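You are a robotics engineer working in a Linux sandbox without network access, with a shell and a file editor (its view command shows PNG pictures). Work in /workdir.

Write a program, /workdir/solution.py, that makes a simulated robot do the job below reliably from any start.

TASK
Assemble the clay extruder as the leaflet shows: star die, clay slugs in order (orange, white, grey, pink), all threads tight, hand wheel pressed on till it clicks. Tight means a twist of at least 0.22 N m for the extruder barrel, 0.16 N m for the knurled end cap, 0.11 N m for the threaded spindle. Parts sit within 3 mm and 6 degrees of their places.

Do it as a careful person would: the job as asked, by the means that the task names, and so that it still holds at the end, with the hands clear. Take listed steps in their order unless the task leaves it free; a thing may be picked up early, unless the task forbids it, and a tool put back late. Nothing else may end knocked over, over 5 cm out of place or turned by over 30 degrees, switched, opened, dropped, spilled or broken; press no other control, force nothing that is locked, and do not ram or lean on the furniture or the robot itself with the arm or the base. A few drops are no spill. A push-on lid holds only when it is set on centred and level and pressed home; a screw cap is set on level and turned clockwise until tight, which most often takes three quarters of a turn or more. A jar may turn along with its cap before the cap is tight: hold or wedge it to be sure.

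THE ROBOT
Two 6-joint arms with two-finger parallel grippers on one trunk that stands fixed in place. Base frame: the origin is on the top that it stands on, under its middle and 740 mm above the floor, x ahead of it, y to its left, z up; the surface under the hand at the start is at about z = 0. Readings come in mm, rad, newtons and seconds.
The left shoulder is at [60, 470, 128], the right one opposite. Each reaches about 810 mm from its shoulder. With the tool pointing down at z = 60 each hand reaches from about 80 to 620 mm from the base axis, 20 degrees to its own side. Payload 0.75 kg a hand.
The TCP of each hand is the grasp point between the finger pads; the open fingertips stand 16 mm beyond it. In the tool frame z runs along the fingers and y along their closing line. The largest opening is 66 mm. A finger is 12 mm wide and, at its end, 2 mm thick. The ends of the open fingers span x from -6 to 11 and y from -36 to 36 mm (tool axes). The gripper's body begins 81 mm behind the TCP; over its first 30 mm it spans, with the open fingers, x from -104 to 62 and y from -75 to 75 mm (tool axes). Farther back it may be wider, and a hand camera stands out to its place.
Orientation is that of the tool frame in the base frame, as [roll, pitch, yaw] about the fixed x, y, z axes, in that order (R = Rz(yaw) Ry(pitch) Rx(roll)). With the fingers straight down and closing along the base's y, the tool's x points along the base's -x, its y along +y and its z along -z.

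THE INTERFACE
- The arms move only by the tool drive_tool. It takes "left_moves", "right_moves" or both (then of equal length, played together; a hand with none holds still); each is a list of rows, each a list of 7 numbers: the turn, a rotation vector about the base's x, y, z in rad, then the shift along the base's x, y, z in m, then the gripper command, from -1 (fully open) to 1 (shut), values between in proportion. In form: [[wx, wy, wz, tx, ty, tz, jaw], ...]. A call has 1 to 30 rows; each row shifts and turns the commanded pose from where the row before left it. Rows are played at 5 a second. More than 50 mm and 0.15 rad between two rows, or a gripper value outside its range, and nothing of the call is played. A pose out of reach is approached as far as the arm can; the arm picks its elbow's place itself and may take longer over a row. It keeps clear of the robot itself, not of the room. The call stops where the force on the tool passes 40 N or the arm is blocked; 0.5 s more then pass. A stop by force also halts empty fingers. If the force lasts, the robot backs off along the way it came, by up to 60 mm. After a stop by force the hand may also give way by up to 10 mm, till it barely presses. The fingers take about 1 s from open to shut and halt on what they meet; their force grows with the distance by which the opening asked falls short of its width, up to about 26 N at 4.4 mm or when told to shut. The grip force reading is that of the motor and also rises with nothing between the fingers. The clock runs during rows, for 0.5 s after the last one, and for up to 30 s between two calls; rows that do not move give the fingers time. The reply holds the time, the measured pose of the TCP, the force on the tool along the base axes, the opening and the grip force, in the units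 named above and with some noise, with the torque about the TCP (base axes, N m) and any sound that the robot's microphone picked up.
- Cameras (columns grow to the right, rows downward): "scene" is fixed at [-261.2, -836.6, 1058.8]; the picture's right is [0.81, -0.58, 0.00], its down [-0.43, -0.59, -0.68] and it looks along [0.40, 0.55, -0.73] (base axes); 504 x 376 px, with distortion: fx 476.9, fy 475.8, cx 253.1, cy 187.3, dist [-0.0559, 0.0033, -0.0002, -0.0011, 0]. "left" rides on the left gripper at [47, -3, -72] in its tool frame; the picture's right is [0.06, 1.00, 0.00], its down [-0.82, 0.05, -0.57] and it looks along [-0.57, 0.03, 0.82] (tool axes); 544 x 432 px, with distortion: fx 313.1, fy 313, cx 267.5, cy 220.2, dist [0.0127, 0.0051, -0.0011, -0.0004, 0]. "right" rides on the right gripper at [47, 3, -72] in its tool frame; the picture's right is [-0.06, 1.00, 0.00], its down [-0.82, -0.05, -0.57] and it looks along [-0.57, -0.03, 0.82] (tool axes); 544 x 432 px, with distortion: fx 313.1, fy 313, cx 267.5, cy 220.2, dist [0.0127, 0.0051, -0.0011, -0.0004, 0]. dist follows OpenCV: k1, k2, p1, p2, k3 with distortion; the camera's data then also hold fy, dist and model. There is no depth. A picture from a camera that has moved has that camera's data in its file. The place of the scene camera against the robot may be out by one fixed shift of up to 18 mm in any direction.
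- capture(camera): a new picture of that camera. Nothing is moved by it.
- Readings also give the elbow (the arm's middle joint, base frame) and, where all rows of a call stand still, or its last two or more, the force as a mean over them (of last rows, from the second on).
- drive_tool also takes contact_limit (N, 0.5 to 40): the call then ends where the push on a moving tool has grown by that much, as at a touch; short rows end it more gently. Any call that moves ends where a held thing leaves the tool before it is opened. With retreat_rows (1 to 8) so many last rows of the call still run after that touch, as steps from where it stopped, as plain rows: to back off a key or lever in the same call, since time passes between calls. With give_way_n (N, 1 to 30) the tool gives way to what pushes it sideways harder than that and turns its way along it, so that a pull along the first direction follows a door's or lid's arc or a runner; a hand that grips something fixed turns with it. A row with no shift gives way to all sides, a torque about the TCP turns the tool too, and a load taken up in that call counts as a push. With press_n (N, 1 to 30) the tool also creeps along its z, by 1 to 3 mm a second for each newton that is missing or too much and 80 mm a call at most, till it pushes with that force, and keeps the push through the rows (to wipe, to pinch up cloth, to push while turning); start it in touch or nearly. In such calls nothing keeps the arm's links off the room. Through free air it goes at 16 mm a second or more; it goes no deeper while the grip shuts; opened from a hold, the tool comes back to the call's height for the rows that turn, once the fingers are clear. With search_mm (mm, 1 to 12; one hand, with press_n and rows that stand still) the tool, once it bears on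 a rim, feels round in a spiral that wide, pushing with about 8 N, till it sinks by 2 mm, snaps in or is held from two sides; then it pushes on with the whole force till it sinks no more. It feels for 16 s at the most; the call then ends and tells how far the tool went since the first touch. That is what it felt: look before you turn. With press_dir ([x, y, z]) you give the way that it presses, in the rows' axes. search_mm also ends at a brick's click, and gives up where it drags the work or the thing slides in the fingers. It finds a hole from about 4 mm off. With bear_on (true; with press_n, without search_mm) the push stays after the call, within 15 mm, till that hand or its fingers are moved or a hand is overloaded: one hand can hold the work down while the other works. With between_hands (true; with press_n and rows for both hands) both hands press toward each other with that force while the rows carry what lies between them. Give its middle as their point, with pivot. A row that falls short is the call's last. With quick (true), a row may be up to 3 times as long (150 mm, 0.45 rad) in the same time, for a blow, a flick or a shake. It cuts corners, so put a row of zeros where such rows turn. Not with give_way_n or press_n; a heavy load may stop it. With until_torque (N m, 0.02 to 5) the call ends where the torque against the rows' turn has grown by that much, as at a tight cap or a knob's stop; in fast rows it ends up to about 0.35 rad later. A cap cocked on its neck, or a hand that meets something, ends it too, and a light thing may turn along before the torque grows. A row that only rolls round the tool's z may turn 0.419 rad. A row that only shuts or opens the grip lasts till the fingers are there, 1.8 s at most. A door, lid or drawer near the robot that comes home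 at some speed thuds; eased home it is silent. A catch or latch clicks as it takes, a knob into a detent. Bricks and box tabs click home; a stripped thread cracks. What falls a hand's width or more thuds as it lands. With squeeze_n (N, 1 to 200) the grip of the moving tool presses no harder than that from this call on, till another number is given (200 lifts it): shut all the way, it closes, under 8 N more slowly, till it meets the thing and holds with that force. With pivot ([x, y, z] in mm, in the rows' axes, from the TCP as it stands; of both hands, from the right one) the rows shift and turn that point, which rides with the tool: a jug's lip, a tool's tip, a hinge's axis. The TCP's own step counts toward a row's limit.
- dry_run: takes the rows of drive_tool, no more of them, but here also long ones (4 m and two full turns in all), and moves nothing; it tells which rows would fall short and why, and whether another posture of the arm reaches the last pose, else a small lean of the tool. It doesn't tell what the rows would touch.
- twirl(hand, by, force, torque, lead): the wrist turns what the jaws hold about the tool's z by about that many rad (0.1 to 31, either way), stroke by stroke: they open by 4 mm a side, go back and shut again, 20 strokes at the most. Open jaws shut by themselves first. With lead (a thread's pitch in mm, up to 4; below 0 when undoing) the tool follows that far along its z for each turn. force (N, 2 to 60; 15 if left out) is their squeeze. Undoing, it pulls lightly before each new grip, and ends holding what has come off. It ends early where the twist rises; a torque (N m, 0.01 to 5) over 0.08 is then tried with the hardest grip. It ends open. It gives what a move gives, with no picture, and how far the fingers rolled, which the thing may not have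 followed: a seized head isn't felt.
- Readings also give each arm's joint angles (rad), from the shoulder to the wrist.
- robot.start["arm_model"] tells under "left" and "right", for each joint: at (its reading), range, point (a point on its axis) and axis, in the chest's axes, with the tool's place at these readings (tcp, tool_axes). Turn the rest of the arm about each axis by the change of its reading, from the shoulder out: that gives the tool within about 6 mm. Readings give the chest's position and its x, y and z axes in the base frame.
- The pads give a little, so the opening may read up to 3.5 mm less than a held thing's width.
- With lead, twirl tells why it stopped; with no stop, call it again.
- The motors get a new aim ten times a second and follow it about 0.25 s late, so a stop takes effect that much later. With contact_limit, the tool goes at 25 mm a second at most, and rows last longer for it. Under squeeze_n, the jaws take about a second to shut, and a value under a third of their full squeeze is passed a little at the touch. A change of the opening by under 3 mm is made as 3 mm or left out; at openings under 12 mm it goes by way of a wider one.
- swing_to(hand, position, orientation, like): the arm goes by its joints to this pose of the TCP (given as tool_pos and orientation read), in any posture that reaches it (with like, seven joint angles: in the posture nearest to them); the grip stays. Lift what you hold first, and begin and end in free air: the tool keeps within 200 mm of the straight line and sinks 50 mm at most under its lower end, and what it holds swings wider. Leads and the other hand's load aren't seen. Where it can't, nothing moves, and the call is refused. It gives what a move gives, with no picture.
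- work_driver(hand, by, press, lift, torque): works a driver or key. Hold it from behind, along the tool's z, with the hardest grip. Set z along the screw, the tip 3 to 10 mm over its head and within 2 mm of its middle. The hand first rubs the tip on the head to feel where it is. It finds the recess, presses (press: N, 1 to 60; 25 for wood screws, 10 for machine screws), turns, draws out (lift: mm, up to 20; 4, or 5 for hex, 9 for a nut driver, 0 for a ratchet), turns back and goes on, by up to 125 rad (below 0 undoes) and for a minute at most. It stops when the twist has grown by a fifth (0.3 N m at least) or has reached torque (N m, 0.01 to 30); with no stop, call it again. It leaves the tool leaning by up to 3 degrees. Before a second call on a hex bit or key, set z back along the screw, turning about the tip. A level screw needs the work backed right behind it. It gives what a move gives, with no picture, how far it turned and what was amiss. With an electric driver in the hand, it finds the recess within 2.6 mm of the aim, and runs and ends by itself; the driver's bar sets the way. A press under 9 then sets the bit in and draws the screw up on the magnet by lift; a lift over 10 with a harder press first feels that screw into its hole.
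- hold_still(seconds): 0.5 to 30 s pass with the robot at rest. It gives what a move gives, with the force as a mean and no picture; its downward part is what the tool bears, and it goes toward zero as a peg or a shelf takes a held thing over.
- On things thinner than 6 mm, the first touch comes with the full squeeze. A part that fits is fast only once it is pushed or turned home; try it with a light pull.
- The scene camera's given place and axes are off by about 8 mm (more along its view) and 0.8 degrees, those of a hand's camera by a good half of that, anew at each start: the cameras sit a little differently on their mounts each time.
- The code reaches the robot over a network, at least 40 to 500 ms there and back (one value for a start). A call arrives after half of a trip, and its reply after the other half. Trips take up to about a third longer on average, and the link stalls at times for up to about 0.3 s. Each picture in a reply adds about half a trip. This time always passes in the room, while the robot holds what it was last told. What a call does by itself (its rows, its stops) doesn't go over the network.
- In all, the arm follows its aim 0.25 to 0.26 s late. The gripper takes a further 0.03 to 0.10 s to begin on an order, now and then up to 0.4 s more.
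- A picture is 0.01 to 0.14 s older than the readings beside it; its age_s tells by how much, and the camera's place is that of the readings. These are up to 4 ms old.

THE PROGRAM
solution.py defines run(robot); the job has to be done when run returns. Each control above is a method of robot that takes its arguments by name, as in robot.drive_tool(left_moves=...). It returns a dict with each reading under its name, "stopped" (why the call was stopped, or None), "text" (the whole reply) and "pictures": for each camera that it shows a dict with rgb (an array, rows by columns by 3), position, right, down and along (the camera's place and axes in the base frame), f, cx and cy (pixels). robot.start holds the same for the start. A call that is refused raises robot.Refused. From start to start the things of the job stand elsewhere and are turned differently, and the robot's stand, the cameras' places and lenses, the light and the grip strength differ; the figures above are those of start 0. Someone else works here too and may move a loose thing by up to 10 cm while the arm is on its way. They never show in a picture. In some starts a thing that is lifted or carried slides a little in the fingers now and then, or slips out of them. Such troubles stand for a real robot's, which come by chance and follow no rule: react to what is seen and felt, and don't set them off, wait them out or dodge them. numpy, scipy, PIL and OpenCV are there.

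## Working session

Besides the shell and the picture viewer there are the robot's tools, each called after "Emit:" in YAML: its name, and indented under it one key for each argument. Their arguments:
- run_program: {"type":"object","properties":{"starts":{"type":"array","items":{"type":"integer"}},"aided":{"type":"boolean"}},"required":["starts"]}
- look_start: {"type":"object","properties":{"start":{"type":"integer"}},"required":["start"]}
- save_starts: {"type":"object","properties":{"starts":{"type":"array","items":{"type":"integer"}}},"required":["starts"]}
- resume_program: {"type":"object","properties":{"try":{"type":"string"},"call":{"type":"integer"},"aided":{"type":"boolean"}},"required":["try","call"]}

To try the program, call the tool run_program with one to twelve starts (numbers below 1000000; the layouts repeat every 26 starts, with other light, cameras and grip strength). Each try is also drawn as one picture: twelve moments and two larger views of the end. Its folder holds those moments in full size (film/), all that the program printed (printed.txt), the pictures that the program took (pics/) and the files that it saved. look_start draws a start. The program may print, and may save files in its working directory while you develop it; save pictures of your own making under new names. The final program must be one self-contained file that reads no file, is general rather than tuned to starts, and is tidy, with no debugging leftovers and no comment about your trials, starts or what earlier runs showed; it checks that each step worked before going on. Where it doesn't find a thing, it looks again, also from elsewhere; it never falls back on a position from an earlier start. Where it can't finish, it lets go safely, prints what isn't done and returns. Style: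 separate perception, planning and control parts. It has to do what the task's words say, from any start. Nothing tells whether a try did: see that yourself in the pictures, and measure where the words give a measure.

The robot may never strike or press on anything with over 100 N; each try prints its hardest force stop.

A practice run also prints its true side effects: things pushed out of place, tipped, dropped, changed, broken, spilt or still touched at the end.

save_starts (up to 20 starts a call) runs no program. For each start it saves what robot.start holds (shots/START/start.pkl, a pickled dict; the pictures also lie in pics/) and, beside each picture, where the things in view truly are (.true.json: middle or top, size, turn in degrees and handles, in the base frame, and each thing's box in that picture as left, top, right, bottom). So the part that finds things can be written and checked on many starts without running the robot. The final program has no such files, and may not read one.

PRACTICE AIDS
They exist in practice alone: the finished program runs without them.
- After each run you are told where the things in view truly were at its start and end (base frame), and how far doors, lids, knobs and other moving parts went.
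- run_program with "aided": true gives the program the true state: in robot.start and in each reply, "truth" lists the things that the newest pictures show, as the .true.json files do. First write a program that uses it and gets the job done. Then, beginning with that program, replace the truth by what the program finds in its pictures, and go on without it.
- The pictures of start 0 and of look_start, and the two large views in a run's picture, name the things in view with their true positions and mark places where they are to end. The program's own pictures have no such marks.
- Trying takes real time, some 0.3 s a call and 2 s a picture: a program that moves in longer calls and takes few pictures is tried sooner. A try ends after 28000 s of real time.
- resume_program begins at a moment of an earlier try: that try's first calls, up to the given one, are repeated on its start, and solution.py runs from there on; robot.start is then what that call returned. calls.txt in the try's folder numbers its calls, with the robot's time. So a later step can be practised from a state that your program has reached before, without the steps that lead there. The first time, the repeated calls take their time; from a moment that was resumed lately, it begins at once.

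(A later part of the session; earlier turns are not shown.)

```bash
cd /workdir/dev; cat src/60_plan.py src/70_arm.py harness.py e1.py data.py td.py
```

```text
# ======================================================================================
# Planning: room to move
# ======================================================================================

HOVER = 55.0  # the hand looks at a thing from so far back along its approach
POST = [cylinder(60, 0, 700)]
ARM_FOOT = [cylinder(105, 0, 25), cylinder(70, 25, 170)]


def hand_spheres(opening):
    """Spheres (x, y, z, radius) that cover the fingers, gripper and camera, in the tool frame."""
    spheres = []
    for back in (0, 7, 15, 25, 37, 50, 65, 80):
        for x, y in itertools.product((-1.5 - 0.37 * back, PAD_X, 9 + 0.19 * back), (0.1 * back, 2 + 0.46 * back)):
            spheres += [(x, side * (opening / 2 + y), FINGERTIP - back, 0) for side in (1, -1)]
    spheres += itertools.product(np.linspace(-97, 55, 9), np.linspace(-68, 68, 8), (-88, -108), [11])
    spheres += [(50, -12, -80, 24), (50, 12, -80, 24), (0, 0, -140, 55), (0, 0, -190, 45)]
    return np.array(spheres, float)


def load_spheres(name, held):
    """Spheres along a held part, in the tool frame."""
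    corners = np.vstack([solid.corners[::6] for solid in SHAPES[name]])
    low, high = corners[corners[:, 2].argmin()], corners[corners[:, 2].argmax()]
    axis = np.linspace([0, 0, low[2] + low[0]], [0, 0, high[2] - low[0]], 6) if high[2] > 50 else np.zeros((0, 3))
    return np.vstack([np.c_[apply(held, corners), np.zeros(len(corners))], np.c_[apply(held, axis), np.full(len(axis), low[0])]])


class Scene:
    """Where the things are believed to be, and what else stands on the table."""

    def __init__(self):
        self.poses = {}
        self.clutter = np.zeros((0, 3))  # points on things that are no part of the job
        self.assembled = []
        self.quality = {}

    def middle(self, name):
        return apply(self.poses[name], [0, 0, height_of(name) / 2])

    def inside_board(self, point):
        """How far a point lies inside the board's outline."""
        return float((BOARD[:2] / 2 - np.abs(apply(inverse(self.poses["board"]), point)[:2])).min())

    def off_board(self, point):
        """The level direction that leads over the board's nearest edge."""
        local = apply(inverse(self.poses["board"]), point)[:2]
        axis = (BOARD[:2] / 2 - np.abs(local)).argmin()
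        return self.poses["board"][:3, axis] * np.sign(local[axis])

    def level(self, point):
        return BOARD[2] if self.inside_board(point) > 0 else 0.0

    def bodies(self, ignore=()):
        things = [(SHAPES[name], T) for name, T in self.poses.items() if name not in ignore]
        return things + [(POST, pose())] + [(ARM_FOOT, pose([60, y, 0])) for y in (-470, 470)]

    def gaps(self, spheres, ignore=()):
        """The least distance of some spheres from the things, and from the table or board."""
        centres, radii = spheres[:, :3], spheres[:, 3]
        to_things = 50.0
        for shape, T in self.bodies((*ignore, "board")):
            local = apply(inverse(T), centres)
            for solid in shape:
                near = np.maximum(solid.low - local, local - solid.high).max(1) - radii < to_things
                if near.any():
                    to_things = min(to_things, (solid.distance(local[near]) - radii[near]).min())
        low = centres[:, 2] - radii < 100
        if len(self.clutter) and low.any():
            to_things = min(to_things, (cdist(centres[low], self.clutter).min(1) - radii[low]).min())
        to_board = SHAPES["board"][0].distance(apply(inverse(self.poses["board"]), centres))
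        return to_things, (np.minimum(to_board, centres[:, 2]) - radii).min()

    def room(self, kin, q, spheres, ignore=()):
        """Gaps of an arm in some posture, with spheres that ride on its tool."""
        elbow, wrist, tool = kin.chain(q)
        forearm = np.c_[np.linspace(wrist, elbow, 8), np.full(8, 38.0)]
        return self.gaps(np.vstack([np.c_[apply(tool, spheres[:, :3]), spheres[:, 3]], forearm]), ignore)


def backed_off(T, distance):
    return shifted(T, -distance * T[:3, 2])


def raised(q, angle):
    """A posture with the arm swung up about the shoulder and the hand kept as it points."""
    return q + angle * np.array([0, -1, 0, 0, np.cos(q[3]), 0])


def plan_route(scene, kin, start, goal, spheres, ignore=()):
    """Postures that lead from start to goal through free air."""
    def margin(q):
        return min(scene.room(kin, q, spheres, ignore))

    needed = min(12.0, margin(start) - 1, margin(goal) - 1)

    def free(path):
        for a, b in zip([start, *path], path):
            steps = np.linspace(a, b, 2 + int(np.abs(b - a) @ [500, 500, 400, 150, 200, 60] / 22))[1:]
            if any(kin.ease(q) < -0.12 or margin(q) < needed for q in steps):
                return False
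        return True

    def hub(q, radius, height):
        return kin.joints(kin.around_shoulder(q[0], radius, height))

    lifts = sorted(itertools.product((0, 0.1, 0.22, 0.36), repeat=2), key=sum)
    paths = [[raised(start, a), raised(goal, b), goal] for a, b in lifts]
    for (radius, height), (a, b) in itertools.product(((260, 280), (200, 330), (300, 370)), lifts[::3]):
        paths.append([raised(start, a), hub(start, radius, height), hub(goal, radius, height), raised(goal, b), goal])
    for path in paths:
        if free(path):
            return path
    raise Trouble("no free way was found for the hand")


# ======================================================================================
# Planning: grasps and places
# ======================================================================================


@dataclass
class Grasp:
    arm: "Arm"
    tool: np.ndarray  # in the base frame
    held: np.ndarray  # the part in the tool frame
    slant: float  # between the fingers and the part's axis; 0 is from above
    opening: float
    cost: float


def turned_over(T, name):
    return T @ pose([0, 0, PARTS[name].height], rot_y(np.pi))


def holds(name):
    """Ways to hold a part: its pose in the tool frame, the slant and how poor the hold is."""
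    part = PARTS[name]
    yield pose([PAD_X / 2, 0, FINGERTIP + part.tips], rot_y(np.pi)), 0.0, 0.0
    for slant in np.array([12, 22, 32, 45, 55, 65, 78, 90]) * DEG:
        for way, (rank, height), depth in itertools.product((1, -1), enumerate(part.side_holds), (5, 10)):
            held = pose([PAD_X, 0, depth], rot_y(np.pi + way * slant)) @ pose([0, 0, -height])
            yield held, slant, 0.3 * rank + 0.1 * (depth - 5)


def strain(kin, q):
    """How awkward a posture is."""
    return 0.25 * abs(q[5]) + 0.4 * abs(q[3]) + 3 * max(0.0, 0.25 - kin.ease(q))


def fits(scene, kin, tool, spheres, ignore, back):
    """The least gap while the hand comes in along a line, or None where that cannot be done."""
    least = 50.0
    for share in (0, 0.35, 1):
        q = kin.joints(shifted(tool, share * back))
        if kin.ease(q) <= 0:
            return None
        to_things, to_table = scene.room(kin, q, spheres, ignore)
        if to_things < 3 or to_table < 1.5:
            return None
        least = min(least, to_things)
    return least


def find_grasps(scene, arms, name, wanted=lambda slant: True):
    """All ways in which these arms can take a part where it lies, the best first."""
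    part, found = PARTS[name], []
    ends = [scene.poses[name]]
    if part.either_way_up and tilt_of(ends[0]) > 50 * DEG:
        ends.append(turned_over(ends[0], name))
    hands = [(o, hand_spheres(o)) for o in sorted({min(part.width + spare, FULL_OPENING) for spare in (24, 12)}, reverse=True)]
    for (held, slant, poor), T, spin in itertools.product(holds(name), ends, np.arange(0, 360, 12) * DEG):
        tool = T @ pose(R=rot_z(spin)) @ inverse(held)
        lean = angle_between(tool[:3, 2], -UP)
        if lean > 58 * DEG or not wanted(slant):
            continue
        for arm, (opening, spheres) in itertools.product(arms, hands):
            gap = fits(scene, arm.kin, tool, spheres, [name], -HOVER * tool[:3, 2])
            if gap is not None:
                cost = poor + lean + 3 * abs(tool[2, 1]) + strain(arm.kin, arm.kin.joints(tool))
                cost += 0.15 * max(0.0, 12 - gap) + 0.05 * (part.width + 24 - opening)
                found.append(Grasp(arm, tool, held, slant, opening, cost))
    return sorted(found, key=lambda grasp: grasp.cost)


def plan_release(scene, arm, name, held, place, spins=np.arange(0, 360, 15) * DEG, ignore=(), rise=30.0):
    """The best tool pose that brings a held part to a place, spun about the upright; None if there is none."""
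    spheres = hand_spheres(min(PARTS[name].width + 16, FULL_OPENING))
    tools = [pose(place[:3, 3], rot_z(spin) @ place[:3, :3]) @ inverse(held) for spin in spins]
    tools = [(tool, arm.kin.joints(tool)) for tool in tools]
    tools = sorted((t for t in tools if arm.kin.ease(t[1]) > 0), key=lambda t: strain(arm.kin, t[1]))
    for tool, _ in tools:
        if all(fits(scene, arm.kin, tool, spheres, [name, *ignore], back) for back in (rise * UP, -35 * tool[:3, 2])):
            return tool
    return None


def free_spots(scene, name, radius, keep_clear=()):
    """Level places on the board or table with room for a part: point and gap to the nearest thing."""
    for x, y in itertools.product(np.arange(110, 460, 20.0), np.arange(-420, 160, 20.0)):
        point = np.array([x, y, scene.level([x, y, 0])])
        if abs(scene.inside_board(point)) > radius + 14:
            gap = scene.gaps(np.array([[x, y, point[2] + 8, radius]]), [name])[0]
            gap = min([gap, *(np.linalg.norm(point[:2] - c) - r - radius for c, r in keep_clear)])
            if gap > 16:
                yield point, gap


# ======================================================================================
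# Control: one arm
# ======================================================================================

# How far a joint's aim must lead it, at least, before friction lets it go.
DEAD_BAND = np.array([0.21, 0.40, 0.26, 0.075, 0.075, 0.2]) * DEG


class Arm:
    """Moves one arm in calibrated coordinates and makes up for its joints' friction."""

    def __init__(self, robot, side):
        self.robot, self.side = robot, side
        self.kin = Kinematics(side, robot.start)
        self.jaw = -1.0
        self.lead = np.zeros(6)  # where each joint's aim lies within its dead band
        self.take(robot.start)

    def take(self, reply):
        self.reply = reply
        R = Rotation.from_euler("xyz", reply[self.side + "_orientation"]).as_matrix()
        read = np.delete(reply[self.side + "_joint angles"], 2)
        from_pose = self.kin.joints(pose(reply[self.side + "_tool_pos"], R))
        agree = from_pose is not None and np.abs(from_pose - read).max() < 0.02
        self.read_joints = from_pose if agree else read
        return reply

    @property
    def joints(self):
        return self.read_joints + self.kin.offsets

    @property
    def tool(self):
        return self.kin.tool(self.joints)

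    @property
    def opening(self):
        return self.reply[self.side + "_gripper_width"]

    @property
    def force(self):
        return np.array(self.reply[self.side + "_force"])

    def send(self, rows, **options):
        rows = [[*map(float, row), float(self.jaw)] for row in rows]
        return self.take(self.robot.drive_tool(**{self.side + "_moves": rows}, **options))

    def still(self, count=1, **options):
        return self.send(np.zeros((count, 6)), **options)

    def grip(self, opening, **options):
        self.jaw = 1 - 2 * min(opening, FULL_OPENING) / FULL_OPENING
        return self.still(2, **options)

    def play(self, moves, rest=0, **options):
        """Plays a row for each joint move (all counted from here), then rest rows that stand still."""
        moves = np.vstack([np.zeros(6), moves])
        poses = [self.kin.tool(q) for q in self.read_joints + self.lead + moves]
        rows = [[*vec_rot(b[:3, :3] @ a[:3, :3].T), *(b[:3, 3] - a[:3, 3]) / 1000]
                for a, b in zip(poses, poses[1:])] + [np.zeros(6)] * rest
        for step in np.diff(moves, axis=0):
            self.lead = np.clip(self.lead + step, -DEAD_BAND, DEAD_BAND)
        for i in range(0, len(rows), 30):
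            if self.send(rows[i:i + 30], **options)["stopped"]:
                break
        return self.reply["stopped"]

    def follow(self, path, pace=45.0, rest=0, **options):
        """Runs along a list of postures, starting and ending gently; pace is mm a row."""
        corners = np.array([self.joints, *path])
        dense = [corners[0]]
        for a, b in zip(corners, corners[1:]):
            dense.extend(np.linspace(a, b, 2 + int(np.abs(b - a).max() / 0.03))[1:])
        poses = np.array([self.kin.tool(q) for q in dense])
        shifts = np.linalg.norm(np.diff(poses[:, :3, 3], axis=0), axis=1)
        turns = np.linalg.norm(vec_rot(poses[1:, :3, :3] @ poses[:-1, :3, :3].transpose(0, 2, 1)), axis=1)
        effort = np.r_[0, np.cumsum(np.maximum(shifts / pace, turns / 0.135) + 1e-9)]
        steps = np.arange(int(effort[-1]) + 3)
        speeds = np.minimum(1, 0.45 * (1 + np.minimum(steps, steps[::-1])))
        marks = np.cumsum(speeds) / speeds.sum() * effort[-1]
        moves = np.array([np.interp(marks, effort, q) for q in np.transpose(dense)]).T - corners[0]
        lead, leads = self.lead, []
        for step in np.diff(moves, axis=0, prepend=0):
            lead = np.clip(lead + step * 6, -DEAD_BAND, DEAD_BAND)
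            leads.append(lead - self.lead)
        return self.play(moves + leads, rest, **options)

    def posture(self, T):
        q = self.kin.joints(T)
        if q is None or np.any(q < self.kin.limits[:, 0]) or np.any(q > self.kin.limits[:, 1]):
            raise Trouble(f"the {self.side} arm cannot reach {np.round(T[:3, 3])}")
        return q

    def glide(self, T, pace=20.0, **options):
        """Moves in a straight line."""
        return self.follow([self.posture(step) for step in between(self.tool, T, 15.0)], pace, **options)

    def settle(self, T, within=0.5, beyond=0.0, tries=4):
        """Brings the point that lies so far beyond the TCP to its place in T, from above.

        Joints that slide slowly stop where they should, so each try is a short stroke of them all.
        """
        goal, point = self.posture(T), np.array([0, 0, beyond])
        stroke = self.posture(backed_off(T, 8)) - goal
        way = np.where(stroke < 0, -1, 1)
        stroke = way * np.maximum(np.abs(stroke), 3 * DEAD_BAND + 0.5 * DEG)
        for _ in range(tries):
            end = goal - self.joints - way * DEAD_BAND - self.lead
            self.play([(end + stroke) / 2, *np.linspace(end + stroke, end, 10)], rest=1)
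            miss = apply(T, point) - apply(self.tool, point)
            if np.hypot(*miss[:2]) < within and abs(miss[2]) < 0.6 + within:
                break
        return miss

    def look(self):
        picture = self.robot.capture(camera=self.side)["pictures"][self.side]
        return View(picture, self.kin, self.read_joints, self.opening)
import pickle, os, sys, time
np.set_printoptions(precision=2,suppress=True,linewidth=200)
_LOG=open('log.txt','a')
def L(*a): print(*a,file=_LOG,flush=True)
SHORT={'cast extruder stand':'stand','six-sided die holder':'holder','orange clay slug':'orange slug','white clay slug':'white slug','grey clay slug':'grey slug','pink clay slug':'pink slug','extruder piston':'piston','extruder barrel':'barrel','knurled end cap':'cap','threaded spindle':'spindle','hand wheel':'wheel','extruder ware board':'board','spindle block':'block','clay extruder leaflet':'leaflet'}
class Spy:
    def __init__(s,robot,n=0):
        s.r=robot; s.n=n; s.start=robot.start; s.Refused=robot.Refused; s.truth={}; s.note(robot.start); s.raw=open('raw.txt','a')
    def note(s,rep):
        t=rep.get('truth') or []
        for th in (t if isinstance(t,list) else t['things']): s.truth[SHORT.get(th['name'],th['name'])]=th
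    def __getattr__(s,k):
        if k.startswith('__'): raise AttributeError(k)
        f=getattr(s.r,k)
        def g(**kw):
            rep=f(**kw); s.n+=1; s.note(rep); s.last=rep
            opts={a:b for a,b in kw.items() if not a.endswith('_moves')}
            print('#',s.n,k,opts,[(a,len(b)) for a,b in kw.items() if a.endswith('_moves')],file=s.raw); print(rep.get('text'),file=s.raw,flush=True)
            if rep.get('stopped'): L('  #%d'%s.n,k,opts,'STOPPED',rep['stopped'])
            return rep
        return g
def run(robot):
    robot=Spy(robot)
    arms={s:Arm(robot,s) for s in SIDES}; out=[]
    for a in arms.values(): a.follow([a.posture(a.kin.around_shoulder(0,280,260))])
    for a in arms.values():
        for az,r,z,t,l in [(0, 300, 250, 30, -15), (20, 300, 250, -30, -15), (20, 360, 250, 60, -30), (40, 420, 250, 60, -15), (40, 470, 250, 60, 0), (70, 300, 250, 30, -15), (70, 240, 250, 0, -15), (60, 360, 250, -60, -30)]:
            a.follow([a.posture(a.kin.around_shoulder(az*DEG,r,z,t*DEG,l*DEG))],rest=2)
            pic=robot.capture(camera=a.side); out.append((a.side,pic['pictures'][a.side],a.read_joints,a.opening,pic.get('truth')))
        a.follow([a.posture(a.kin.around_shoulder(0,280,260))])
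    pickle.dump((robot.start,out),open('survey.pkl','wb'))
import sys,os,pickle,time; sys.path.insert(0,'/workdir/dev')
from lib import *
np.set_printoptions(precision=2,suppress=True,linewidth=200)
SHORT={'cast extruder stand':'stand','six-sided die holder':'holder','orange clay slug':'orange slug','white clay slug':'white slug','grey clay slug':'grey slug','pink clay slug':'pink slug','extruder piston':'piston','extruder barrel':'barrel','knurled end cap':'cap','threaded spindle':'spindle','hand wheel':'wheel','extruder ware board':'board','spindle block':'block','clay extruder leaflet':'leaflet'}
def load(run,fresh=False):
    d=f'/workdir/runs/{run}'
    start,out=pickle.load(open(d+'/survey.pkl','rb'))
    kins={s:Kinematics(s,start) for s in SIDES}
    views=[View(p,kins[s],q,o) for s,p,q,o,t in out]
    if fresh or not os.path.exists(d+'/cal.pkl'):
        pts=calibrate(views); pickle.dump(({s:(k.offsets,k.mount) for s,k in kins.items()},pts),open(d+'/cal.pkl','wb'))
    cal,pts=pickle.load(open(d+'/cal.pkl','rb'))
    for s,k in kins.items(): k.offsets,k.mount=cal[s]
    for v in views: v.place()
    truth={}
    for t in [start.get('truth')]+[o[4] for o in out]:
        if t:
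            for th in (t if isinstance(t,list) else t['things']): truth[SHORT.get(th['name'],th['name'])]=th
    close={}
    if os.path.exists(d+'/close.pkl'):
        for s,p,q,o,t,n in pickle.load(open(d+'/close.pkl','rb')): close.setdefault(SHORT.get(n,n),[]).append(View(p,kins[s],q,o))
    return dict(start=start,kins=kins,views=views,truth=truth,close=close,specks=pts)
def crop(v,c,half=40,size=300,draw=None):
    uv=v.project(np.array(c,float)); s=size/2/(half*v.focal[0]/np.linalg.norm(v.eye-c))
    M=np.array([[-s,0,size/2+s*uv[0]],[0,-s,size/2+s*uv[1]]])
    im=cv2.warpAffine(v.rgb[...,::-1],M,(size,size),flags=cv2.INTER_CUBIC)
    if draw is not None:
        for p in draw: cv2.circle(im,tuple(np.round((M@[*p,1])*16).astype(int)),12,(0,0,255),-1,cv2.LINE_AA,4)
    return im
def sheet(ims,cols,out='/workdir/out/a.png'):
    while len(ims)%cols: ims.append(ims[0]*0)
    cv2.imwrite(out,np.vstack([np.hstack(ims[i:i+cols]) for i in range(0,len(ims),cols)]))
RUNS=['009_start%d'%i for i in (0,3,7,9,12,16)]
def true_pose(n,th):
    c=np.array(th['centre'],float); h=th['size'][2]
    R=rot_z(th['yaw']*DEG)
    return pose(c-[0,0,h/2],R)
import sys,glob; sys.path.insert(0,'/workdir/dev')
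from data import *
def check(sc,truth):
    names=[n for n in truth if n in TINTS and n!='leaflet']
    d={n:sc.middle(n)-truth[n]['centre'] for n in names if n in sc.poses}
    sh=np.median(list(d.values()),0)*[1,1,0]; o=[]
    for n in names:
        if n not in d: o.append(n+' MISSING'); continue
        e=d[n]-sh; t=np.degrees(tilt_of(sc.poses[n])); tt=truth[n]['tilt']; bad=np.linalg.norm(e)>3.5 or min(abs(t-tt),abs(180-t-tt))>5
        if bad or sc.quality.get(n,1)<0.45: o.append('%s%s q%.2f %s'%('!!' if bad else '',n,sc.quality.get(n,0),'%s t%d/%d'%(np.round(e),t,tt) if bad else ''))
    for n,off in (('board',0),('leaflet',97)):
        if n in truth: o.append('%s %s y%.1f'%(n,np.round((apply(sc.poses[n],[off,0,0])-truth[n]['centre']-sh)[:2]),np.degrees(yaw_of(sc.poses[n]))-truth[n]['yaw']-90))
    return '; '.join(o)
if __name__=='__main__':
  runs=sys.argv[1:] or sorted(os.path.basename(os.path.dirname(f)) for f in glob.glob('/workdir/runs/*/survey.pkl'))
  for run in runs:
    D=load(run); V=D['views']; sc=Scene(); t0=time.time()
    sc.poses['board']=find_board(D['specks'],V); sc.poses['leaflet']=find_leaflet(V); t1=time.time()
    find_things(sc,V,[n for n in TINTS if n!='leaflet']); t2=time.time(); sc.clutter=find_clutter(sc,V)
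    print(run,'%.0f+%.0fs'%(t1-t0,t2-t1),check(sc,D['truth']),np.array(sc.lights),len(sc.clutter)//3,flush=True)
    pickle.dump(sc,open(f'/workdir/runs/{run}/scene.pkl','wb'))
```

```bash
cd /workdir/dev; cat src/40_views.py src/45_fit.py
```

```text
# ======================================================================================
# Perception: pictures and self-calibration
# ======================================================================================


def sample(image, uv):
    """Bilinear lookup at pixel places of any shape."""
    flat = np.asarray(uv, np.float32).reshape(-1, 2)
    rows = np.resize(flat, (-(-len(flat) // 1024), 1024, 2))
    values = cv2.remap(image, rows, None, cv2.INTER_LINEAR, borderMode=cv2.BORDER_REPLICATE)
    return values.reshape(-1, *image.shape[2:])[:len(flat)].reshape(*np.shape(uv)[:-1], *image.shape[2:])


def ground_grid(x_range, y_range, step, z):
    x, y = np.meshgrid(np.arange(*x_range, step), np.arange(*y_range, step), indexing="ij")
    return np.stack([x, y, np.full(x.shape, z)], -1).astype(np.float32)


class View:
    """A picture of a hand camera with the posture that it was taken from."""

    def __init__(self, picture, kin, read_joints, opening):
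        self.rgb = np.ascontiguousarray(picture["rgb"])
        self.focal = np.array([picture["f"], picture.get("fy", picture["f"])])
        self.middle = np.array([picture["cx"], picture["cy"]]) - 0.5
        self.dist = np.array(picture.get("dist", np.zeros(5)), float)
        self.kin, self.read_joints, self.opening = kin, read_joints, opening
        self.smooth = cv2.GaussianBlur(self.rgb.astype(np.float32), (0, 0), 0.8)
        self.slopes = [cv2.Scharr(self.smooth, -1, *way, scale=1 / 32) for way in ((1, 0), (0, 1))]
        self.tints = {}
        self.place()

    def place(self):
        """Takes over the arm's present calibration and masks the fingers."""
        self.tool = self.kin.tool(self.read_joints + self.kin.offsets)
        self.camera = self.tool @ self.kin.mount
        self.eye = self.camera[:3, 3]
        self.open_area = np.ones(self.rgb.shape[:2], np.uint8)
        front, tip_front, tip_back, back = FINGER_OUTLINE
        outline = np.array([front + 0.7 * (front - tip_front), tip_front, tip_back, back,
                            back + [0, 90, 0], front + [-12, 90, -30]]) + [0, self.opening / 2, 0]
        for side in (1, -1):
            corners = self.project(apply(self.tool, outline * [1, side, 1]), distorted=False)
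            cv2.fillPoly(self.open_area, [np.round(corners).astype(np.int32)], 0)
        self.open_area = cv2.erode(self.open_area, np.ones((7, 7)), borderValue=0)

    def project(self, points, camera=None, distorted=True):
        camera = self.camera if camera is None else camera
        local = (points - camera[:3, 3]) @ camera[:3, :3]
        xy = local[..., :2] / np.maximum(local[..., 2:], 1e-3)
        if distorted:
            xy = np.clip(xy, -3, 3)
            x, y = xy[..., 0], xy[..., 1]
            k1, k2, p1, p2, _ = self.dist
            r = x * x + y * y
            gain = 1 + r * (k1 + k2 * r)
            xy = np.stack([x * gain + 2 * p1 * x * y + p2 * (r + 2 * x * x),
                           y * gain + 2 * p2 * x * y + p1 * (r + 2 * y * y)], -1)
        return xy * self.focal + self.middle

    def directions(self, uv):
        """Unit rays through pixels, in the camera's own axes."""
        K = np.array([[self.focal[0], 0, self.middle[0]], [0, self.focal[1], self.middle[1]], [0, 0, 1]])
        xy = cv2.undistortPoints(np.asarray(uv, float).reshape(-1, 1, 2), K, self.dist).reshape(-1, 2)
        return unit(np.c_[xy, np.ones(len(xy))])

    def shows(self, uv):
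        return sample(self.open_area, uv) > 0


def finger_edges(view, mount):
    """Pixels along both fingers' outlines and the outward normals there."""
    points, ahead, signs = [], [], []
    for side in (1, -1):
        outline = (FINGER_OUTLINE + [0, view.opening / 2, 0]) * [1, side, 1]
        for a, b, steps in ((0, 1, np.linspace(0.1, 0.95, 24)), (1, 2, np.linspace(0.2, 0.8, 6)),
                            (2, 3, np.linspace(0.05, 0.7, 16))):
            points.append(outline[a] + steps[:, None] * (outline[b] - outline[a]))
            ahead.append(points[-1] + unit(outline[b] - outline[a]))
            signs += [side] * len(steps)
    uv = view.project(np.vstack(points), mount)
    along = unit(view.project(np.vstack(ahead), mount) - uv)
    return uv, np.c_[along[:, 1], -along[:, 0]] * np.array(signs)[:, None]


def peak_offset(before, at, after):
    """Where a parabola through three samples peaks, from the middle one."""
    return np.clip(0.5 * (before - after) / np.minimum(before - 2 * at + after, -1e-9), -1, 1)


def find_fingers(views):
    """Locates the fingers in one hand's pictures: a first mount and their outline's pixels."""
    view = views[0]
    image = np.median([v.smooth.mean(2) for v in views], axis=0).astype(np.float32)
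    logs = np.log(image + 10)

    def contrast(mount, gap):
        uv, normal = finger_edges(view, mount)
        return np.minimum(sample(logs, uv + gap * normal) - sample(logs, uv - gap * normal), 0.8).sum()

    mount = view.kin.mount
    for steps, gap in (((np.arange(-10, 11, 2), np.arange(-10, 11, 2), np.arange(-18, 19, 3)), 6),
                       ((np.arange(-2, 2.1, 0.7), np.arange(-2, 2.1, 0.7), np.arange(-4, 4.1, 1)), 2.5)):
        mount = max((mount @ pose(d) for d in itertools.product(*steps)), key=lambda m: contrast(m, gap))
    uv, normal = finger_edges(view, mount)
    reach = np.arange(-6, 6.1, 0.5)
    slope = np.gradient(sample(image, uv[:, None] + reach[:, None] * normal[:, None]), axis=1)
    slope = cv2.GaussianBlur(slope, (5, 1), 1.0)
    best, rows = 1 + slope[:, 1:-1].argmax(1), np.arange(len(uv))
    fine = peak_offset(slope[rows, best - 1], slope[rows, best], slope[rows, best + 1])
    edge = uv + (reach[best] + 0.5 * fine)[:, None] * normal
    inside = np.all((edge > 6) & (edge < np.array(image.shape[::-1]) - 7), axis=1)
    return mount, edge, inside & (slope[rows, best] > 1)


def track_grain(views, search):
    """Follows specks of the table from picture to picture: rows of view, track, u, v."""
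    step, half = 0.8, 14
    grid = ground_grid((60, 640), (-560, 520), step, BOARD[2])
    flats = []
    for view in views:
        uv = view.project(grid).astype(np.float32)
        r, g, b = cv2.split(cv2.GaussianBlur(view.smooth, (0, 0), 2))
        wood = cv2.morphologyEx(((r > 1.06 * g) & (g > 1.04 * b)).astype(np.uint8), cv2.MORPH_CLOSE, np.ones((9, 9)))
        usable = cv2.remap(wood * view.open_area, uv, None, cv2.INTER_NEAREST)
        usable[np.linalg.norm(grid - view.eye, axis=-1) > 500] = 0
        flat = cv2.remap(np.log(view.rgb.mean(2, dtype=np.float32) + 10), uv, None, cv2.INTER_CUBIC)
        flats.append((cv2.GaussianBlur(flat, (0, 0), 1.0) - cv2.GaussianBlur(flat, (0, 0), 5),
                      cv2.erode(usable, np.ones((25, 25)), borderValue=0)))
    rows, count, span = [], 0, half + int(search / step)
    for i, (flat, usable) in enumerate(flats):
        specks = cv2.goodFeaturesToTrack(flat, 70, 0.03, 18, mask=usable, blockSize=7)
        for col, row in [] if specks is None else specks.reshape(-1, 2).astype(int):
            patch = flat[row - half:row + half + 1, col - half:col + half + 1]
            if patch.shape != (2 * half + 1,) * 2:
                continue
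            seen = [(i, grid[row, col])]
            for j, (other, other_usable) in enumerate(flats):
                if j == i or not other_usable[row, col]:
                    continue
                top, left = max(0, row - span), max(0, col - span)
                match = cv2.matchTemplate(other[top:row + span + 1, left:col + span + 1], patch, cv2.TM_CCOEFF_NORMED)
                r, c = np.unravel_index(match.argmax(), match.shape)
                rivals = match.copy()
                rivals[max(0, r - 4):r + 5, max(0, c - 4):c + 5] = 0
                if (match[r, c] > max(0.72, rivals.max() + 0.1) and 0 < r < len(match) - 1
                        and 0 < c < match.shape[1] - 1 and other_usable[top + r + half, left + c + half]):
                    fine = [peak_offset(*match[r - 1:r + 2, c]), peak_offset(*match[r, c - 1:c + 2]), 0]
                    seen.append((j, grid[top + r + half, left + c + half] + step * np.array(fine)))
            if len(seen) > 1:
                rows += [(j, count, *views[j].project(place)) for j, place in seen]
                count += 1
    return np.array(rows).reshape(-1, 4)


def table_level(heights):
    """The table's height among specks that lie on it or on the board."""
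    levels = np.arange(-7, 7.1, 0.5)[:, None]
    misses = np.minimum(np.abs(heights - levels), np.abs(heights - levels - BOARD[2]))
    return levels[np.minimum(misses, 2.5).sum(1).argmin(), 0]


def calibrate(views):
    """Fits both arms' joint offsets and camera mounts to the fingers and the table's grain.

    Returns the tracked specks of the table in the base frame.
    """
    arms = list({id(v.kin): v.kin for v in views}.values())
    arm_of = [arms.index(v.kin) for v in views]
    fingers = []
    for kin in arms:
        own = [v for v in views if v.kin is kin]
        kin.mount, edge, good = find_fingers(own)
        fingers.append((own[0], kin.mount, edge, good))
    spread = np.tile(np.r_[np.array([1.0, 0.5, 0.5, 3, 3, 3]) * DEG, 5, 5, 5, np.full(3, 0.4 * DEG)], len(arms))

    def unpack(x):
        x = (x * spread).reshape(-1, 12)
        return x[:, :6], [f[1] @ pose(d[6:9], rot_vec(d[9:])) for f, d in zip(fingers, x)]

    def intersect(x, levels, trust):
        offsets, mounts = unpack(x)
        cameras = np.array([v.kin.tool(v.read_joints + offsets[a]) @ mounts[a] for v, a in zip(views, arm_of)])
        rays, eyes = np.einsum("nij,nj->ni", cameras[seen_in, :3, :3], local), cameras[seen_in, :3, 3]
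        across = np.eye(3) - rays[:, :, None] * rays[:, None, :]
        A, b = np.add.reduceat(across, first), np.add.reduceat(np.einsum("nij,nj->ni", across, eyes), first)
        A[:, 2, 2] += trust ** 2
        b[:, 2] += trust ** 2 * levels
        points = np.linalg.solve(A, b[..., None])[..., 0]
        return points, np.einsum("nij,nj->ni", across, points[track] - eyes)

    def errors(x, levels, trust):
        points, misses = intersect(x, levels, trust)
        outlines = []
        for (view, _, edge, good), mount in zip(fingers, unpack(x)[1]):
            uv, normal = finger_edges(view, mount)
            outlines.append(((uv - edge) * normal).sum(1)[good])
        return np.concatenate([misses.ravel(), trust * (points[:, 2] - levels), *outlines, 0.5 * x])

    x = np.zeros(len(spread))
    for search, scales in ((45, (8, 2, 0.6)), (12, (0.4,))):
        for view in views:
            view.place()
        rows = track_grain(views, search)
        if len(rows) < 150:
            raise Trouble("the table shows too little grain to calibrate the cameras")
        seen_in, track = rows[:, 0].astype(int), rows[:, 1].astype(int)
        first = np.flatnonzero(np.diff(track, prepend=-1))
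        local = np.vstack([views[j].directions(uv) for j, uv in zip(seen_in, rows[:, 2:])])
        levels, trust = np.full(len(first), BOARD[2] * 0.7), np.full(len(first), 0.05)
        for scale in scales:
            x = least_squares(errors, x, loss="cauchy", f_scale=scale, max_nfev=12, args=(levels, trust)).x
        for _ in range(2):
            points, misses = intersect(x, levels, np.full(len(first), 0.02))
            heights = points[:, 2] - table_level(points[:, 2])
            levels = np.where(heights > BOARD[2] / 2, BOARD[2], 0.0)
            sure = (np.abs(heights - levels) < 2.5) & (np.maximum.reduceat(np.abs(misses).max(1), first) < 1)
            trust = np.where(sure, 0.5, 0.02)
            x = least_squares(errors, x, loss="soft_l1", f_scale=0.3, max_nfev=8, args=(levels, trust)).x
        for kin, offsets, mount in zip(arms, *unpack(x)):
            kin.offsets, kin.mount = offsets, mount
    for view in views:
        view.place()
    if sure.mean() < 0.5:
        raise Trouble("the pictures of the table do not agree with each other")
    return points[sure]



# ======================================================================================
# Perception: fitting a shape to edges
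# ======================================================================================


def visible_outline(shape, T, view, others=()):
    """Pieces of a shape's edges that a view shows: places, pixels, normals and weights.

    others are (shape, pose) pairs that may stand in the way.
    """
    eye = apply(inverse(T), view.eye)
    middles, extents = [], []
    for solid in shape:
        middle, extent = solid.outline(eye)
        for other in shape:
            if other is not solid:
                clear = ~other.hides(middle, eye)
                middle, extent = middle[clear], extent[clear]
        middles.append(middle)
        extents.append(extent)
    points, extents = apply(T, np.vstack(middles)), np.vstack(extents) @ T[:3, :3].T
    uv = view.project(points)
    clear = view.shows(uv) & ((points - view.eye) @ view.camera[:3, 2] > 20)
    for other, place in others:
        back = inverse(place)
        for solid in other:
            clear[clear] = ~solid.hides(apply(back, points[clear]), apply(back, view.eye))
    points, uv = points[clear], uv[clear]
    along = view.project(points + extents[clear] / 2) - view.project(points - extents[clear] / 2)
    return points, uv, unit(along[:, ::-1] * [1, -1]), np.minimum(np.linalg.norm(along, axis=1) / 3, 1.5)


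def edges_across(view, uv, normal, reach):
    """The four clearest edges on each line through a pixel: their offsets and strengths (0 to 1)."""
    steps = np.arange(-int(reach) - 1, int(reach) + 2.0)
    pixels = uv[:, None] + steps[:, None] * normal[:, None]
    du, dv = (sample(slope, pixels) for slope in view.slopes)
    nu, nv = normal.T[:, :, None, None]
    across, along = np.linalg.norm(du * nu + dv * nv, axis=-1), np.linalg.norm(dv * nu - du * nv, axis=-1)
    power = np.maximum(across ** 2 - 3 * along ** 2, 0)
    strength = power / (power + (0.035 * (sample(view.smooth, pixels).mean(-1) + 30)) ** 2) * view.shows(pixels)
    before, at, after = across[:, :-2], across[:, 1:-1], across[:, 2:]
    strength = strength[:, 1:-1] * (at > before) * (at >= after) * (0.5 + 0.5 * at / (at.max(1, keepdims=True) + 1e-6))
    best = np.argsort(-strength, axis=1)[:, :4]
    return [np.take_along_axis(a, best, 1) for a in (steps[1:-1] + peak_offset(before, at, after), strength)]


def edge_evidence(shape, T, views, others, reach, pivot):
    """For each visible piece of edge: pixels moved per change of pose, nearby edges and a weight."""
    found = []
    for view in views:
        points, uv, normal, weight = visible_outline(shape, T, view, others)
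        if len(points) > 5:
            slopes = np.stack([((view.project(points + 0.1 * axis) - uv) * normal).sum(1) * 10 for axis in np.eye(3)], 1)
            pixels = min(4 + reach * np.linalg.norm(slopes, axis=1).max(), 40)
            found.append((np.c_[slopes, np.cross(points - pivot, slopes)], *edges_across(view, uv, normal, pixels), weight))
    return [np.concatenate(column) for column in zip(*found)]


def fit_shape(shape, T, views, spread, others=(), about=None):
    """Moves a shape from a guessed pose onto the edges in some views.

    spread tells how far off the guess may be: three shifts (mm) and three turns (degrees),
    along the axes of the pose about. Returns the pose and the share of its outline that lies on edges.
    """
    about = pose(T[:3, 3]) if about is None else about
    scale = np.kron(np.eye(2), about[:3, :3]) * (np.array(spread, float) * [1, 1, 1, DEG, DEG, DEG])
    guess, x = T, np.zeros(6)
    for reach, widths in ((1.5 * max(spread[:3]), (2.0, 1.4)), (0.5, (1.4, 1.0, 0.8)), (0.0, (0.8, 0.7, 0.7))):
        evidence = edge_evidence(shape, T, views, others, reach, about[:3, 3] + scale[:3] @ x)
        if not evidence:
            return T, 0.0
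        J, offsets, strengths, weights = evidence
        J, step = J @ scale, np.zeros(6)

        def support(moves, width):
            misses = offsets - moves[..., None]
            return misses, strengths * np.exp(-0.5 * (misses / width) ** 2)

        if reach > 0.5:
            pixels = np.sqrt(weights @ J ** 2 / weights.sum())
            counts = np.minimum(np.ceil(1.5 * pixels / 1.8) * (pixels > 1), 12)
            while np.prod(2 * counts + 1) > 3000:
                counts[counts.argmax()] -= 1
            grid = np.array(list(itertools.product(*(np.linspace(-1.5, 1.5, 2 * int(n) + 1) * (n > 0) for n in counts))))
            some = slice(None, None, len(J) // 250 + 1)
            near = strengths[some] * np.exp(-0.125 * (offsets[some] - (grid @ J[some].T)[..., None]) ** 2)
            step = grid[(near.max(-1) @ weights[some] * np.exp(-0.02 * (grid ** 2).sum(1))).argmax()]
        for width in widths * 2:
            misses, votes = support(J @ step, width)
            rows, best = np.arange(len(J)), votes.argmax(1)
            trust = 0.3 * weights * votes[rows, best]
            step = step + np.linalg.solve(J.T @ (trust[:, None] * J) + np.eye(6), J.T @ (trust * misses[rows, best]) - x - step)
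        x = x + step
        change = scale @ x
        T = pose(about[:3, 3] + change[:3], rot_vec(change[3:])) @ shifted(guess, -about[:3, 3])
    return T, float(support(J @ step, 1.0)[1].max(1) @ weights / (weights.sum() + 5))
```

```bash
cd /workdir/dev; cat src/50_find.py; cat build.py m.py
```

```text
# ======================================================================================
# Perception: finding the things
# ======================================================================================

TINTS = {"leaflet": "pale", "stand": "green", "block": "pine", "holder": "blue", "cap": "blue", "star die": "gold",
         "square die": "dark", "piston": "dark", "wheel": "dark", "barrel": "steel", "spindle": "steel",
         "orange slug": "orange", "white slug": "pale", "grey slug": "pale", "pink slug": "pink"}
MAP_STEP = 2.5
MAP_RANGE = (30, 700), (-560, 520)


def ramp(x, low, high):
    return np.clip((x - low) / (high - low), 0, 1)


def against_wood(view):
    """Redness, blueness and lightness of each pixel, as logarithms against the wood about it."""
    r, g, b = cv2.split(np.log(view.smooth + 6))
    red, blue = r - g, b - g
    warm = (red > 0.08) & (blue < -0.15) & (view.open_area > 0)
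    if warm.any():
        red, blue = red - np.median(red[warm]), blue - np.median(blue[warm])
    wood = (np.hypot(red, blue) < 0.06) * view.open_area.astype(np.float32) + 1e-4
    total, count = (cv2.GaussianBlur(cv2.resize(a, None, fx=1 / 8, fy=1 / 8, interpolation=cv2.INTER_AREA), (0, 0), 6)
                    for a in (g * wood, wood))
    return red, blue, g - cv2.resize(total / count, g.shape[::-1])


def tint_maps(view):
    """How much each pixel has of each tint, from 0 to 1."""
    if not view.tints:
        red, blue, light = against_wood(view)
        cool, green = blue - red, ramp(-red - blue, 0.08, 0.18) * ramp(-red, 0.26, 0.36)
        plain = ramp(cool, 0.25, 0.42) * ramp(cool, 0.85, 0.7) * (1 - green) * ramp(red, -0.04, -0.13)
        view.tints = {
            "blue": ramp(cool, 0.7, 0.95) * (1 - green),
            "green": green,
            "pink": ramp(red + blue, 0.17, 0.28) * ramp(blue, 0.2, 0.3) * ramp(cool, 0.7, 0.6),
            "orange": ramp(red + 0.4 * blue, 0.05, 0.14) * ramp(blue, 0.25, 0.17),
            "gold": np.maximum(ramp(blue, -0.1, -0.25), 0.7 * ramp(light, 0.2, 0.35) * ramp(red, -0.08, -0.15) * ramp(red + blue, 0.12, 0.02)),
            "dark": plain * ramp(light, 0.03, -0.12),
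            "pale": plain * ramp(light, -0.08, 0.06),
            "steel": ramp(cool, 0.1, 0.35) * ramp(cool, 0.85, 0.7) * (1 - green),
            "pine": ramp(light, 0.15, 0.35) * ramp(np.abs(blue), 0.2, 0.1),
            "odd": np.maximum(ramp(np.hypot(red, blue), 0.12, 0.25) * ramp(light, 0.1, -0.05), ramp(np.hypot(red, blue), 0.3, 0.4)),
            "light": light}
    return view.tints


def silhouette(name, T, view):
    mask = np.zeros(view.open_area.shape, np.uint8)
    for solid in SHAPES[name]:
        corners = apply(T, solid.corners)
        if ((corners - view.eye) @ view.camera[:3, 2]).min() < 15:
            corners = np.vstack([corners, apply(T, solid.edges[:, :3])])
            corners = corners[(corners - view.eye) @ view.camera[:3, 2] > 15]
        if len(corners) > 2:
            cv2.fillConvexPoly(mask, cv2.convexHull(np.round(view.project(corners, distorted=False)).astype(np.int32)), 1)
    return mask


def tint_of(name, T, views, tint):
    """The mean of a tint within a thing's outline and in a band about it."""
    sums = np.zeros((2, 2))
    for view in views:
        mask = silhouette(name, T, view)
        for row, area in zip(sums, (cv2.erode(mask, np.ones((3, 3))), cv2.dilate(mask, np.ones((15, 15))) - mask)):
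            values = tint_maps(view)[tint][(area & view.open_area) > 0]
            row += values.sum(), len(values)
    return sums[:, 0] / np.maximum(sums[:, 1], 1)


def tint_from_above(views, masks, tint, z):
    """A map of the table with a tint's mean over all views at one height, and the views' weight."""
    grid = ground_grid(*MAP_RANGE, MAP_STEP, z)
    total, weights = np.zeros((2, *grid.shape[:2]), np.float32)
    for view, mask in zip(views, masks):
        uv = view.project(grid).astype(np.float32)
        weight = cv2.remap(mask, uv, None, cv2.INTER_NEAREST) * ramp(np.linalg.norm(grid - view.eye, axis=-1), 600, 250)
        total += weight * cv2.remap(tint_maps(view)[tint].astype(np.float32), uv, None, cv2.INTER_LINEAR)
        weights += weight
    return grid, total / (weights + 0.05), weights


def resting_ways(name):
    """The orientations in which a thing may rest, and how high its middle then is."""
    reach = max(solid.high[0] for solid in SHAPES[name])
    turns = {"stand": 180, "block": 90}.get(name, 1)
    ways = [(rot_z(yaw * DEG), height_of(name) / 2) for yaw in range(0, turns, 12)]
    if name == "spindle":
        ways = [(rot_z(yaw * DEG) @ rot_y(84 * DEG), 11) for yaw in range(0, 360, 10)]
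    elif name in (*SLUGS, "barrel", "piston"):
        ways += [(rot_z(yaw * DEG) @ rot_y(90 * DEG), reach) for yaw in range(0, 180, 12 if name == "barrel" else 30)]
    return ways


def footprint(name, R):
    """A filter that answers to a thing's outline from above, with nothing like it about."""
    outlines = [(solid.corners - [0, 0, height_of(name) / 2]) @ R[:2].T / MAP_STEP for solid in SHAPES[name]]
    half = int(max(np.abs(o).max() for o in outlines)) + 7
    mask = np.zeros((2 * half + 1,) * 2, np.uint8)
    for outline in outlines:
        cv2.fillConvexPoly(mask, cv2.convexHull(np.round(outline[:, ::-1] + half).astype(np.int32)), 1)
    band = cv2.dilate(mask, np.ones((11, 11))) - cv2.dilate(mask, np.ones((3, 3)))
    return (mask / mask.sum() - band / band.sum()).astype(np.float32)


def guesses(scene, name, grid, votes):
    """Rough poses where the map of a thing's tint shows something like it."""
    ways = resting_ways(name)
    answers = np.array([cv2.filter2D(votes, -1, footprint(name, R)) for R, _ in ways])
    best = answers.max(0)
    peaks = np.argwhere((best == cv2.dilate(best, np.ones((13, 13)))) & (best > max(0.12, 0.45 * best.max())))
    for row, col in sorted(peaks, key=lambda p: -best[tuple(p)])[:5]:
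        point = grid[row, col].astype(float)
        order = np.argsort(-answers[:, row, col])
        tried = {0, *order[:2]} if len(ways) > 7 else range(len(ways))
        for R, height in (ways[i] for i in tried):
            yield pose([*point[:2], scene.level(point) + height], R) @ pose([0, 0, -height_of(name) / 2])


def best_views(views, point, count=4):
    def merit(view):
        uv = view.project(point + ring(15, 0, 6))
        return view.shows(uv).mean() / np.linalg.norm(point - view.eye)
    return sorted((v for v in views if merit(v) > 0), key=merit, reverse=True)[:count]


def refine(scene, name, T, views, slack):
    """Fits a thing that rests within slack mm of a guess: its pose and how well it fits (0 to 1)."""
    middle = apply(T, [0, 0, height_of(name) / 2])
    views = best_views(views, middle)
    others = [(SHAPES[n], P) for n, P in scene.poses.items()
              if n not in (name, "board") and np.linalg.norm(P[:2, 3] - middle[:2]) < 130]
    reach = max(solid.high[0] for solid in SHAPES[name])
    rough = slack > 4
    if tilt_of(T) > 60 * DEG:
        about = pose(middle, rot_z(math.atan2(T[1, 2], T[0, 2])))
        tries = [(T, (slack, slack, 4 if rough else 0.5, 0, 5 if rough else 1.5, (20 if reach < 15 else 8) if rough else 4))]
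    else:
        spin = (8 if rough else 3) * (name in ("stand", "block"))
        about, tries = pose(middle), [(T, (slack, slack, 0.5, 0, 0, spin))]
        if name in PARTS and abs(scene.inside_board(middle)) < reach + 3 and name not in scene.assembled:
            about = pose(middle, turn_onto(np.array([1.0, 0, 0]), scene.off_board(middle)))
            upright = pose([0, 0, -height_of(name) / 2])
            tries = [(shifted(pose(middle * [1, 1, 0]), [0, 0, z]), (slack, slack, 0.5, 0, 0, 0)) for z in (0, BOARD[2])]
            slope = pose([*middle[:2], 4.5 + height_of(name) / 2], about[:3, :3] @ rot_y(25 * DEG)) @ upright
            tries.append((slope if rough or tilt_of(T) < 8 * DEG else T, (slack, slack, 1.5, 1.5, 9, 0)))
    T, support = max((fit_shape(SHAPES[name], guess, views, spread, others, about) for guess, spread in tries), key=lambda f: f[1])
    inside, outside = tint_of(name, T, views, TINTS[name])
    return T, support * float(ramp(inside - 0.7 * outside, 0.0, 0.45))


def find_board(specks, views):
    """The board's pose, roughly from the heights of the table's specks, then from its edges."""
    high = specks[:, 2] > BOARD[2] / 2
    centres = ground_grid((250, 450), (-150, 150), 4.0, 0.0).reshape(-1, 3).astype(float)
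    wrong = (np.all(np.abs(specks[:, :2] - centres[:, None, :2]) < BOARD[:2] / 2, axis=2) != high).sum(1)
    return fit_shape(SHAPES["board"], pose(centres[wrong <= wrong.min() + 2].mean(0)), views, (10, 16, 0, 0, 0, 2))[0]


def find_leaflet(views):
    """The leaflet's pose, from the wide pale face behind the board; None if it isn't seen."""
    grid, votes, _ = tint_from_above(views, [view.open_area for view in views], "pale", 3.0)
    width, depth = int(420 / MAP_STEP), int(25 / MAP_STEP)
    step = np.full((2 * depth + 1, width + 2 * depth + 1), -1.0, np.float32)
    step[depth:, depth:-depth] = 1
    answer = cv2.filter2D(votes, -1, step / (width * depth))
    row, col = np.unravel_index(answer.argmax(), answer.shape)
    if answer[row, col] < 0.2:
        return None
    return fit_shape(SHAPES["leaflet"], pose([*grid[row, col, :2], 0]), views, (6, 10, 0, 0, 0, 3))[0]


def find_things(scene, views, names):
    """Looks for these things in the views and enters those that it finds in the scene."""
    for name in names:
        scene.poses.pop(name, None)
    masks = [view.open_area * np.prod([1 - silhouette(n, T, view) for n, T in scene.poses.items() if n != "board"], 0, np.uint8)
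             for view in views]
    maps, fits_found = {}, []
    for name in names:
        key = TINTS[name], {"block": 50, "holder": 36, "star die": 14, "square die": 16, "spindle": 17}.get(name, 23)
        if key not in maps:
            maps[key] = tint_from_above(views, masks, *key)[:2]
        fits_found += [(name, *refine(scene, name, T, views, 6)) for T in guesses(scene, name, *maps[key])]
    for name, T, quality in sorted(fits_found, key=lambda f: -f[2] * (1 + 0.1 * (tilt_of(f[1]) < 60 * DEG))):
        middle = apply(T, [0, 0, height_of(name) / 2])
        if quality > 0.25 and name not in scene.poses and scene.gaps(np.r_[middle, 0][None])[0] > 4:
            scene.poses[name] = T
            scene.quality[name] = quality
    pale = [name for name in ("white slug", "grey slug") if name in names and name in scene.poses]
    places = [scene.poses.pop(name) for name in pale]
    lights = [tint_of("white slug", T, best_views(views, T[:3, 3]), "light")[0] for T in places]
    if len(pale) == 1 and "white slug" in names:
        pale = ["white slug" if lights[0] > 0.28 else "grey slug"]
    scene.poses.update(zip(pale, (places[i] for i in np.argsort(lights)[::-1])))
    scene.lights=lights


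def find_clutter(scene, views):
    """Points on whatever else stands on the table."""
    masks = [view.open_area * np.prod([1 - silhouette(n, T, view) for n, T in scene.poses.items() if n != "board"], 0, np.uint8)
             for view in views]
    grid, votes, weights = tint_from_above(views, masks, "odd", 30.0)
    solid = cv2.morphologyEx(((votes > 0.75) & (weights > 0.5)).astype(np.uint8), cv2.MORPH_OPEN, np.ones((7, 7)))
    points = grid[::4, ::4][solid[::4, ::4] > 0].astype(float)
    points = np.array([p for p in points if scene.gaps(np.r_[p, 0][None])[0] > 15]).reshape(-1, 3)
    return np.vstack([points + [0, 0, rise] for rise in (-15, 10, 35)])
import sys,glob
# build.py [dev file ...] : concatenates the sources (and dev extras) into solution.py
txt=''.join(open(f).read() for f in sorted(glob.glob('/workdir/dev/src/*.py')))
open('/workdir/dev/lib.py','w').write(txt)
for f in sys.argv[1:]: txt+='\n\n'+open(f).read()
open('/workdir/solution.py','w').write(txt)
import sys,cv2,numpy as np
# usage: m.py out cols scale files...
out,cols,sc=sys.argv[1],int(sys.argv[2]),float(sys.argv[3])
ims=[]
for f in sys.argv[4:]:
    rot=f.endswith('@'); f=f.rstrip('@')
    im=cv2.imread(f)
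    if rot: im=im[::-1,::-1].copy()
    im=cv2.resize(im,None,fx=sc,fy=sc,interpolation=cv2.INTER_CUBIC if sc>1 else cv2.INTER_AREA)
    cv2.putText(im,'/'.join(f.split('/')[-1:]),(5,15),0,0.5,(0,255,255),1)
    ims.append(im)
H=max(i.shape[0] for i in ims);W=max(i.shape[1] for i in ims)
ims=[np.pad(i,((0,H-i.shape[0]),(0,W-i.shape[1]),(0,0))) for i in ims]
while len(ims)%cols: ims.append(np.zeros_like(ims[0]))
cv2.imwrite(out,np.vstack([np.hstack(ims[i:i+cols]) for i in range(0,len(ims),cols)]))
```

View /workdir/start0/pics/000_scene.png

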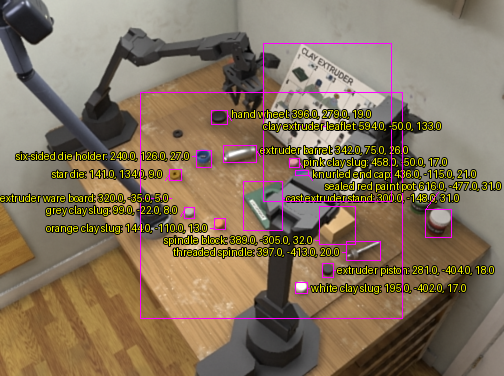

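```bash
cd /workdir; ls runs; ls runs/009_start0 runs/009_start0/pics | head -60; head -c 2500 runs/009_start0/raw.txt; head -5 runs/009_start0/calls.txt
```

```text
003_start0
004_start0
005_start1
005_start4
005_start7
006_start14
007_start14
008_start0
008_start2
008_start5
009_start0
009_start12
009_start16
009_start3
009_start7
009_start9
010_start0
010_start3
011_start0
012_start0
013_start0
014_start18
014_start20
014_start21
014_start23
runs/009_start0:
cal.pkl
calls.txt
close.pkl
film
film.png
log.txt
pics
printed.txt
scene.pkl
solution.py
survey.pkl

runs/009_start0/pics:
000_left.json
000_left.png
000_right.json
000_right.png
000_scene.json
000_scene.png
005_right.json
005_right.png
007_right.json
007_right.png
010_right.json
010_right.png
012_right.json
012_right.png
014_right.json
014_right.png
017_right.json
017_right.png
019_right.json
019_right.png
022_right.json
022_right.png
026_left.json
026_left.png
028_left.json
028_left.png
031_left.json
031_left.png
033_left.json
033_left.png
035_left.json
035_left.png
038_left.json
038_left.png
040_left.json
040_left.png
043_left.json
043_left.png
047_right.json
047_right.png
049_right.json
049_right.png
052_right.json
052_right.png
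054_right.json
054_right.png
1 1.6 s drive_tool
2 4.8 s drive_tool
3 7.2 s drive_tool
4 7.2 s capture
5 9.8 s drive_toolhead: cannot open 'runs/009_start0/raw.txt' for reading: No such file or directory
```

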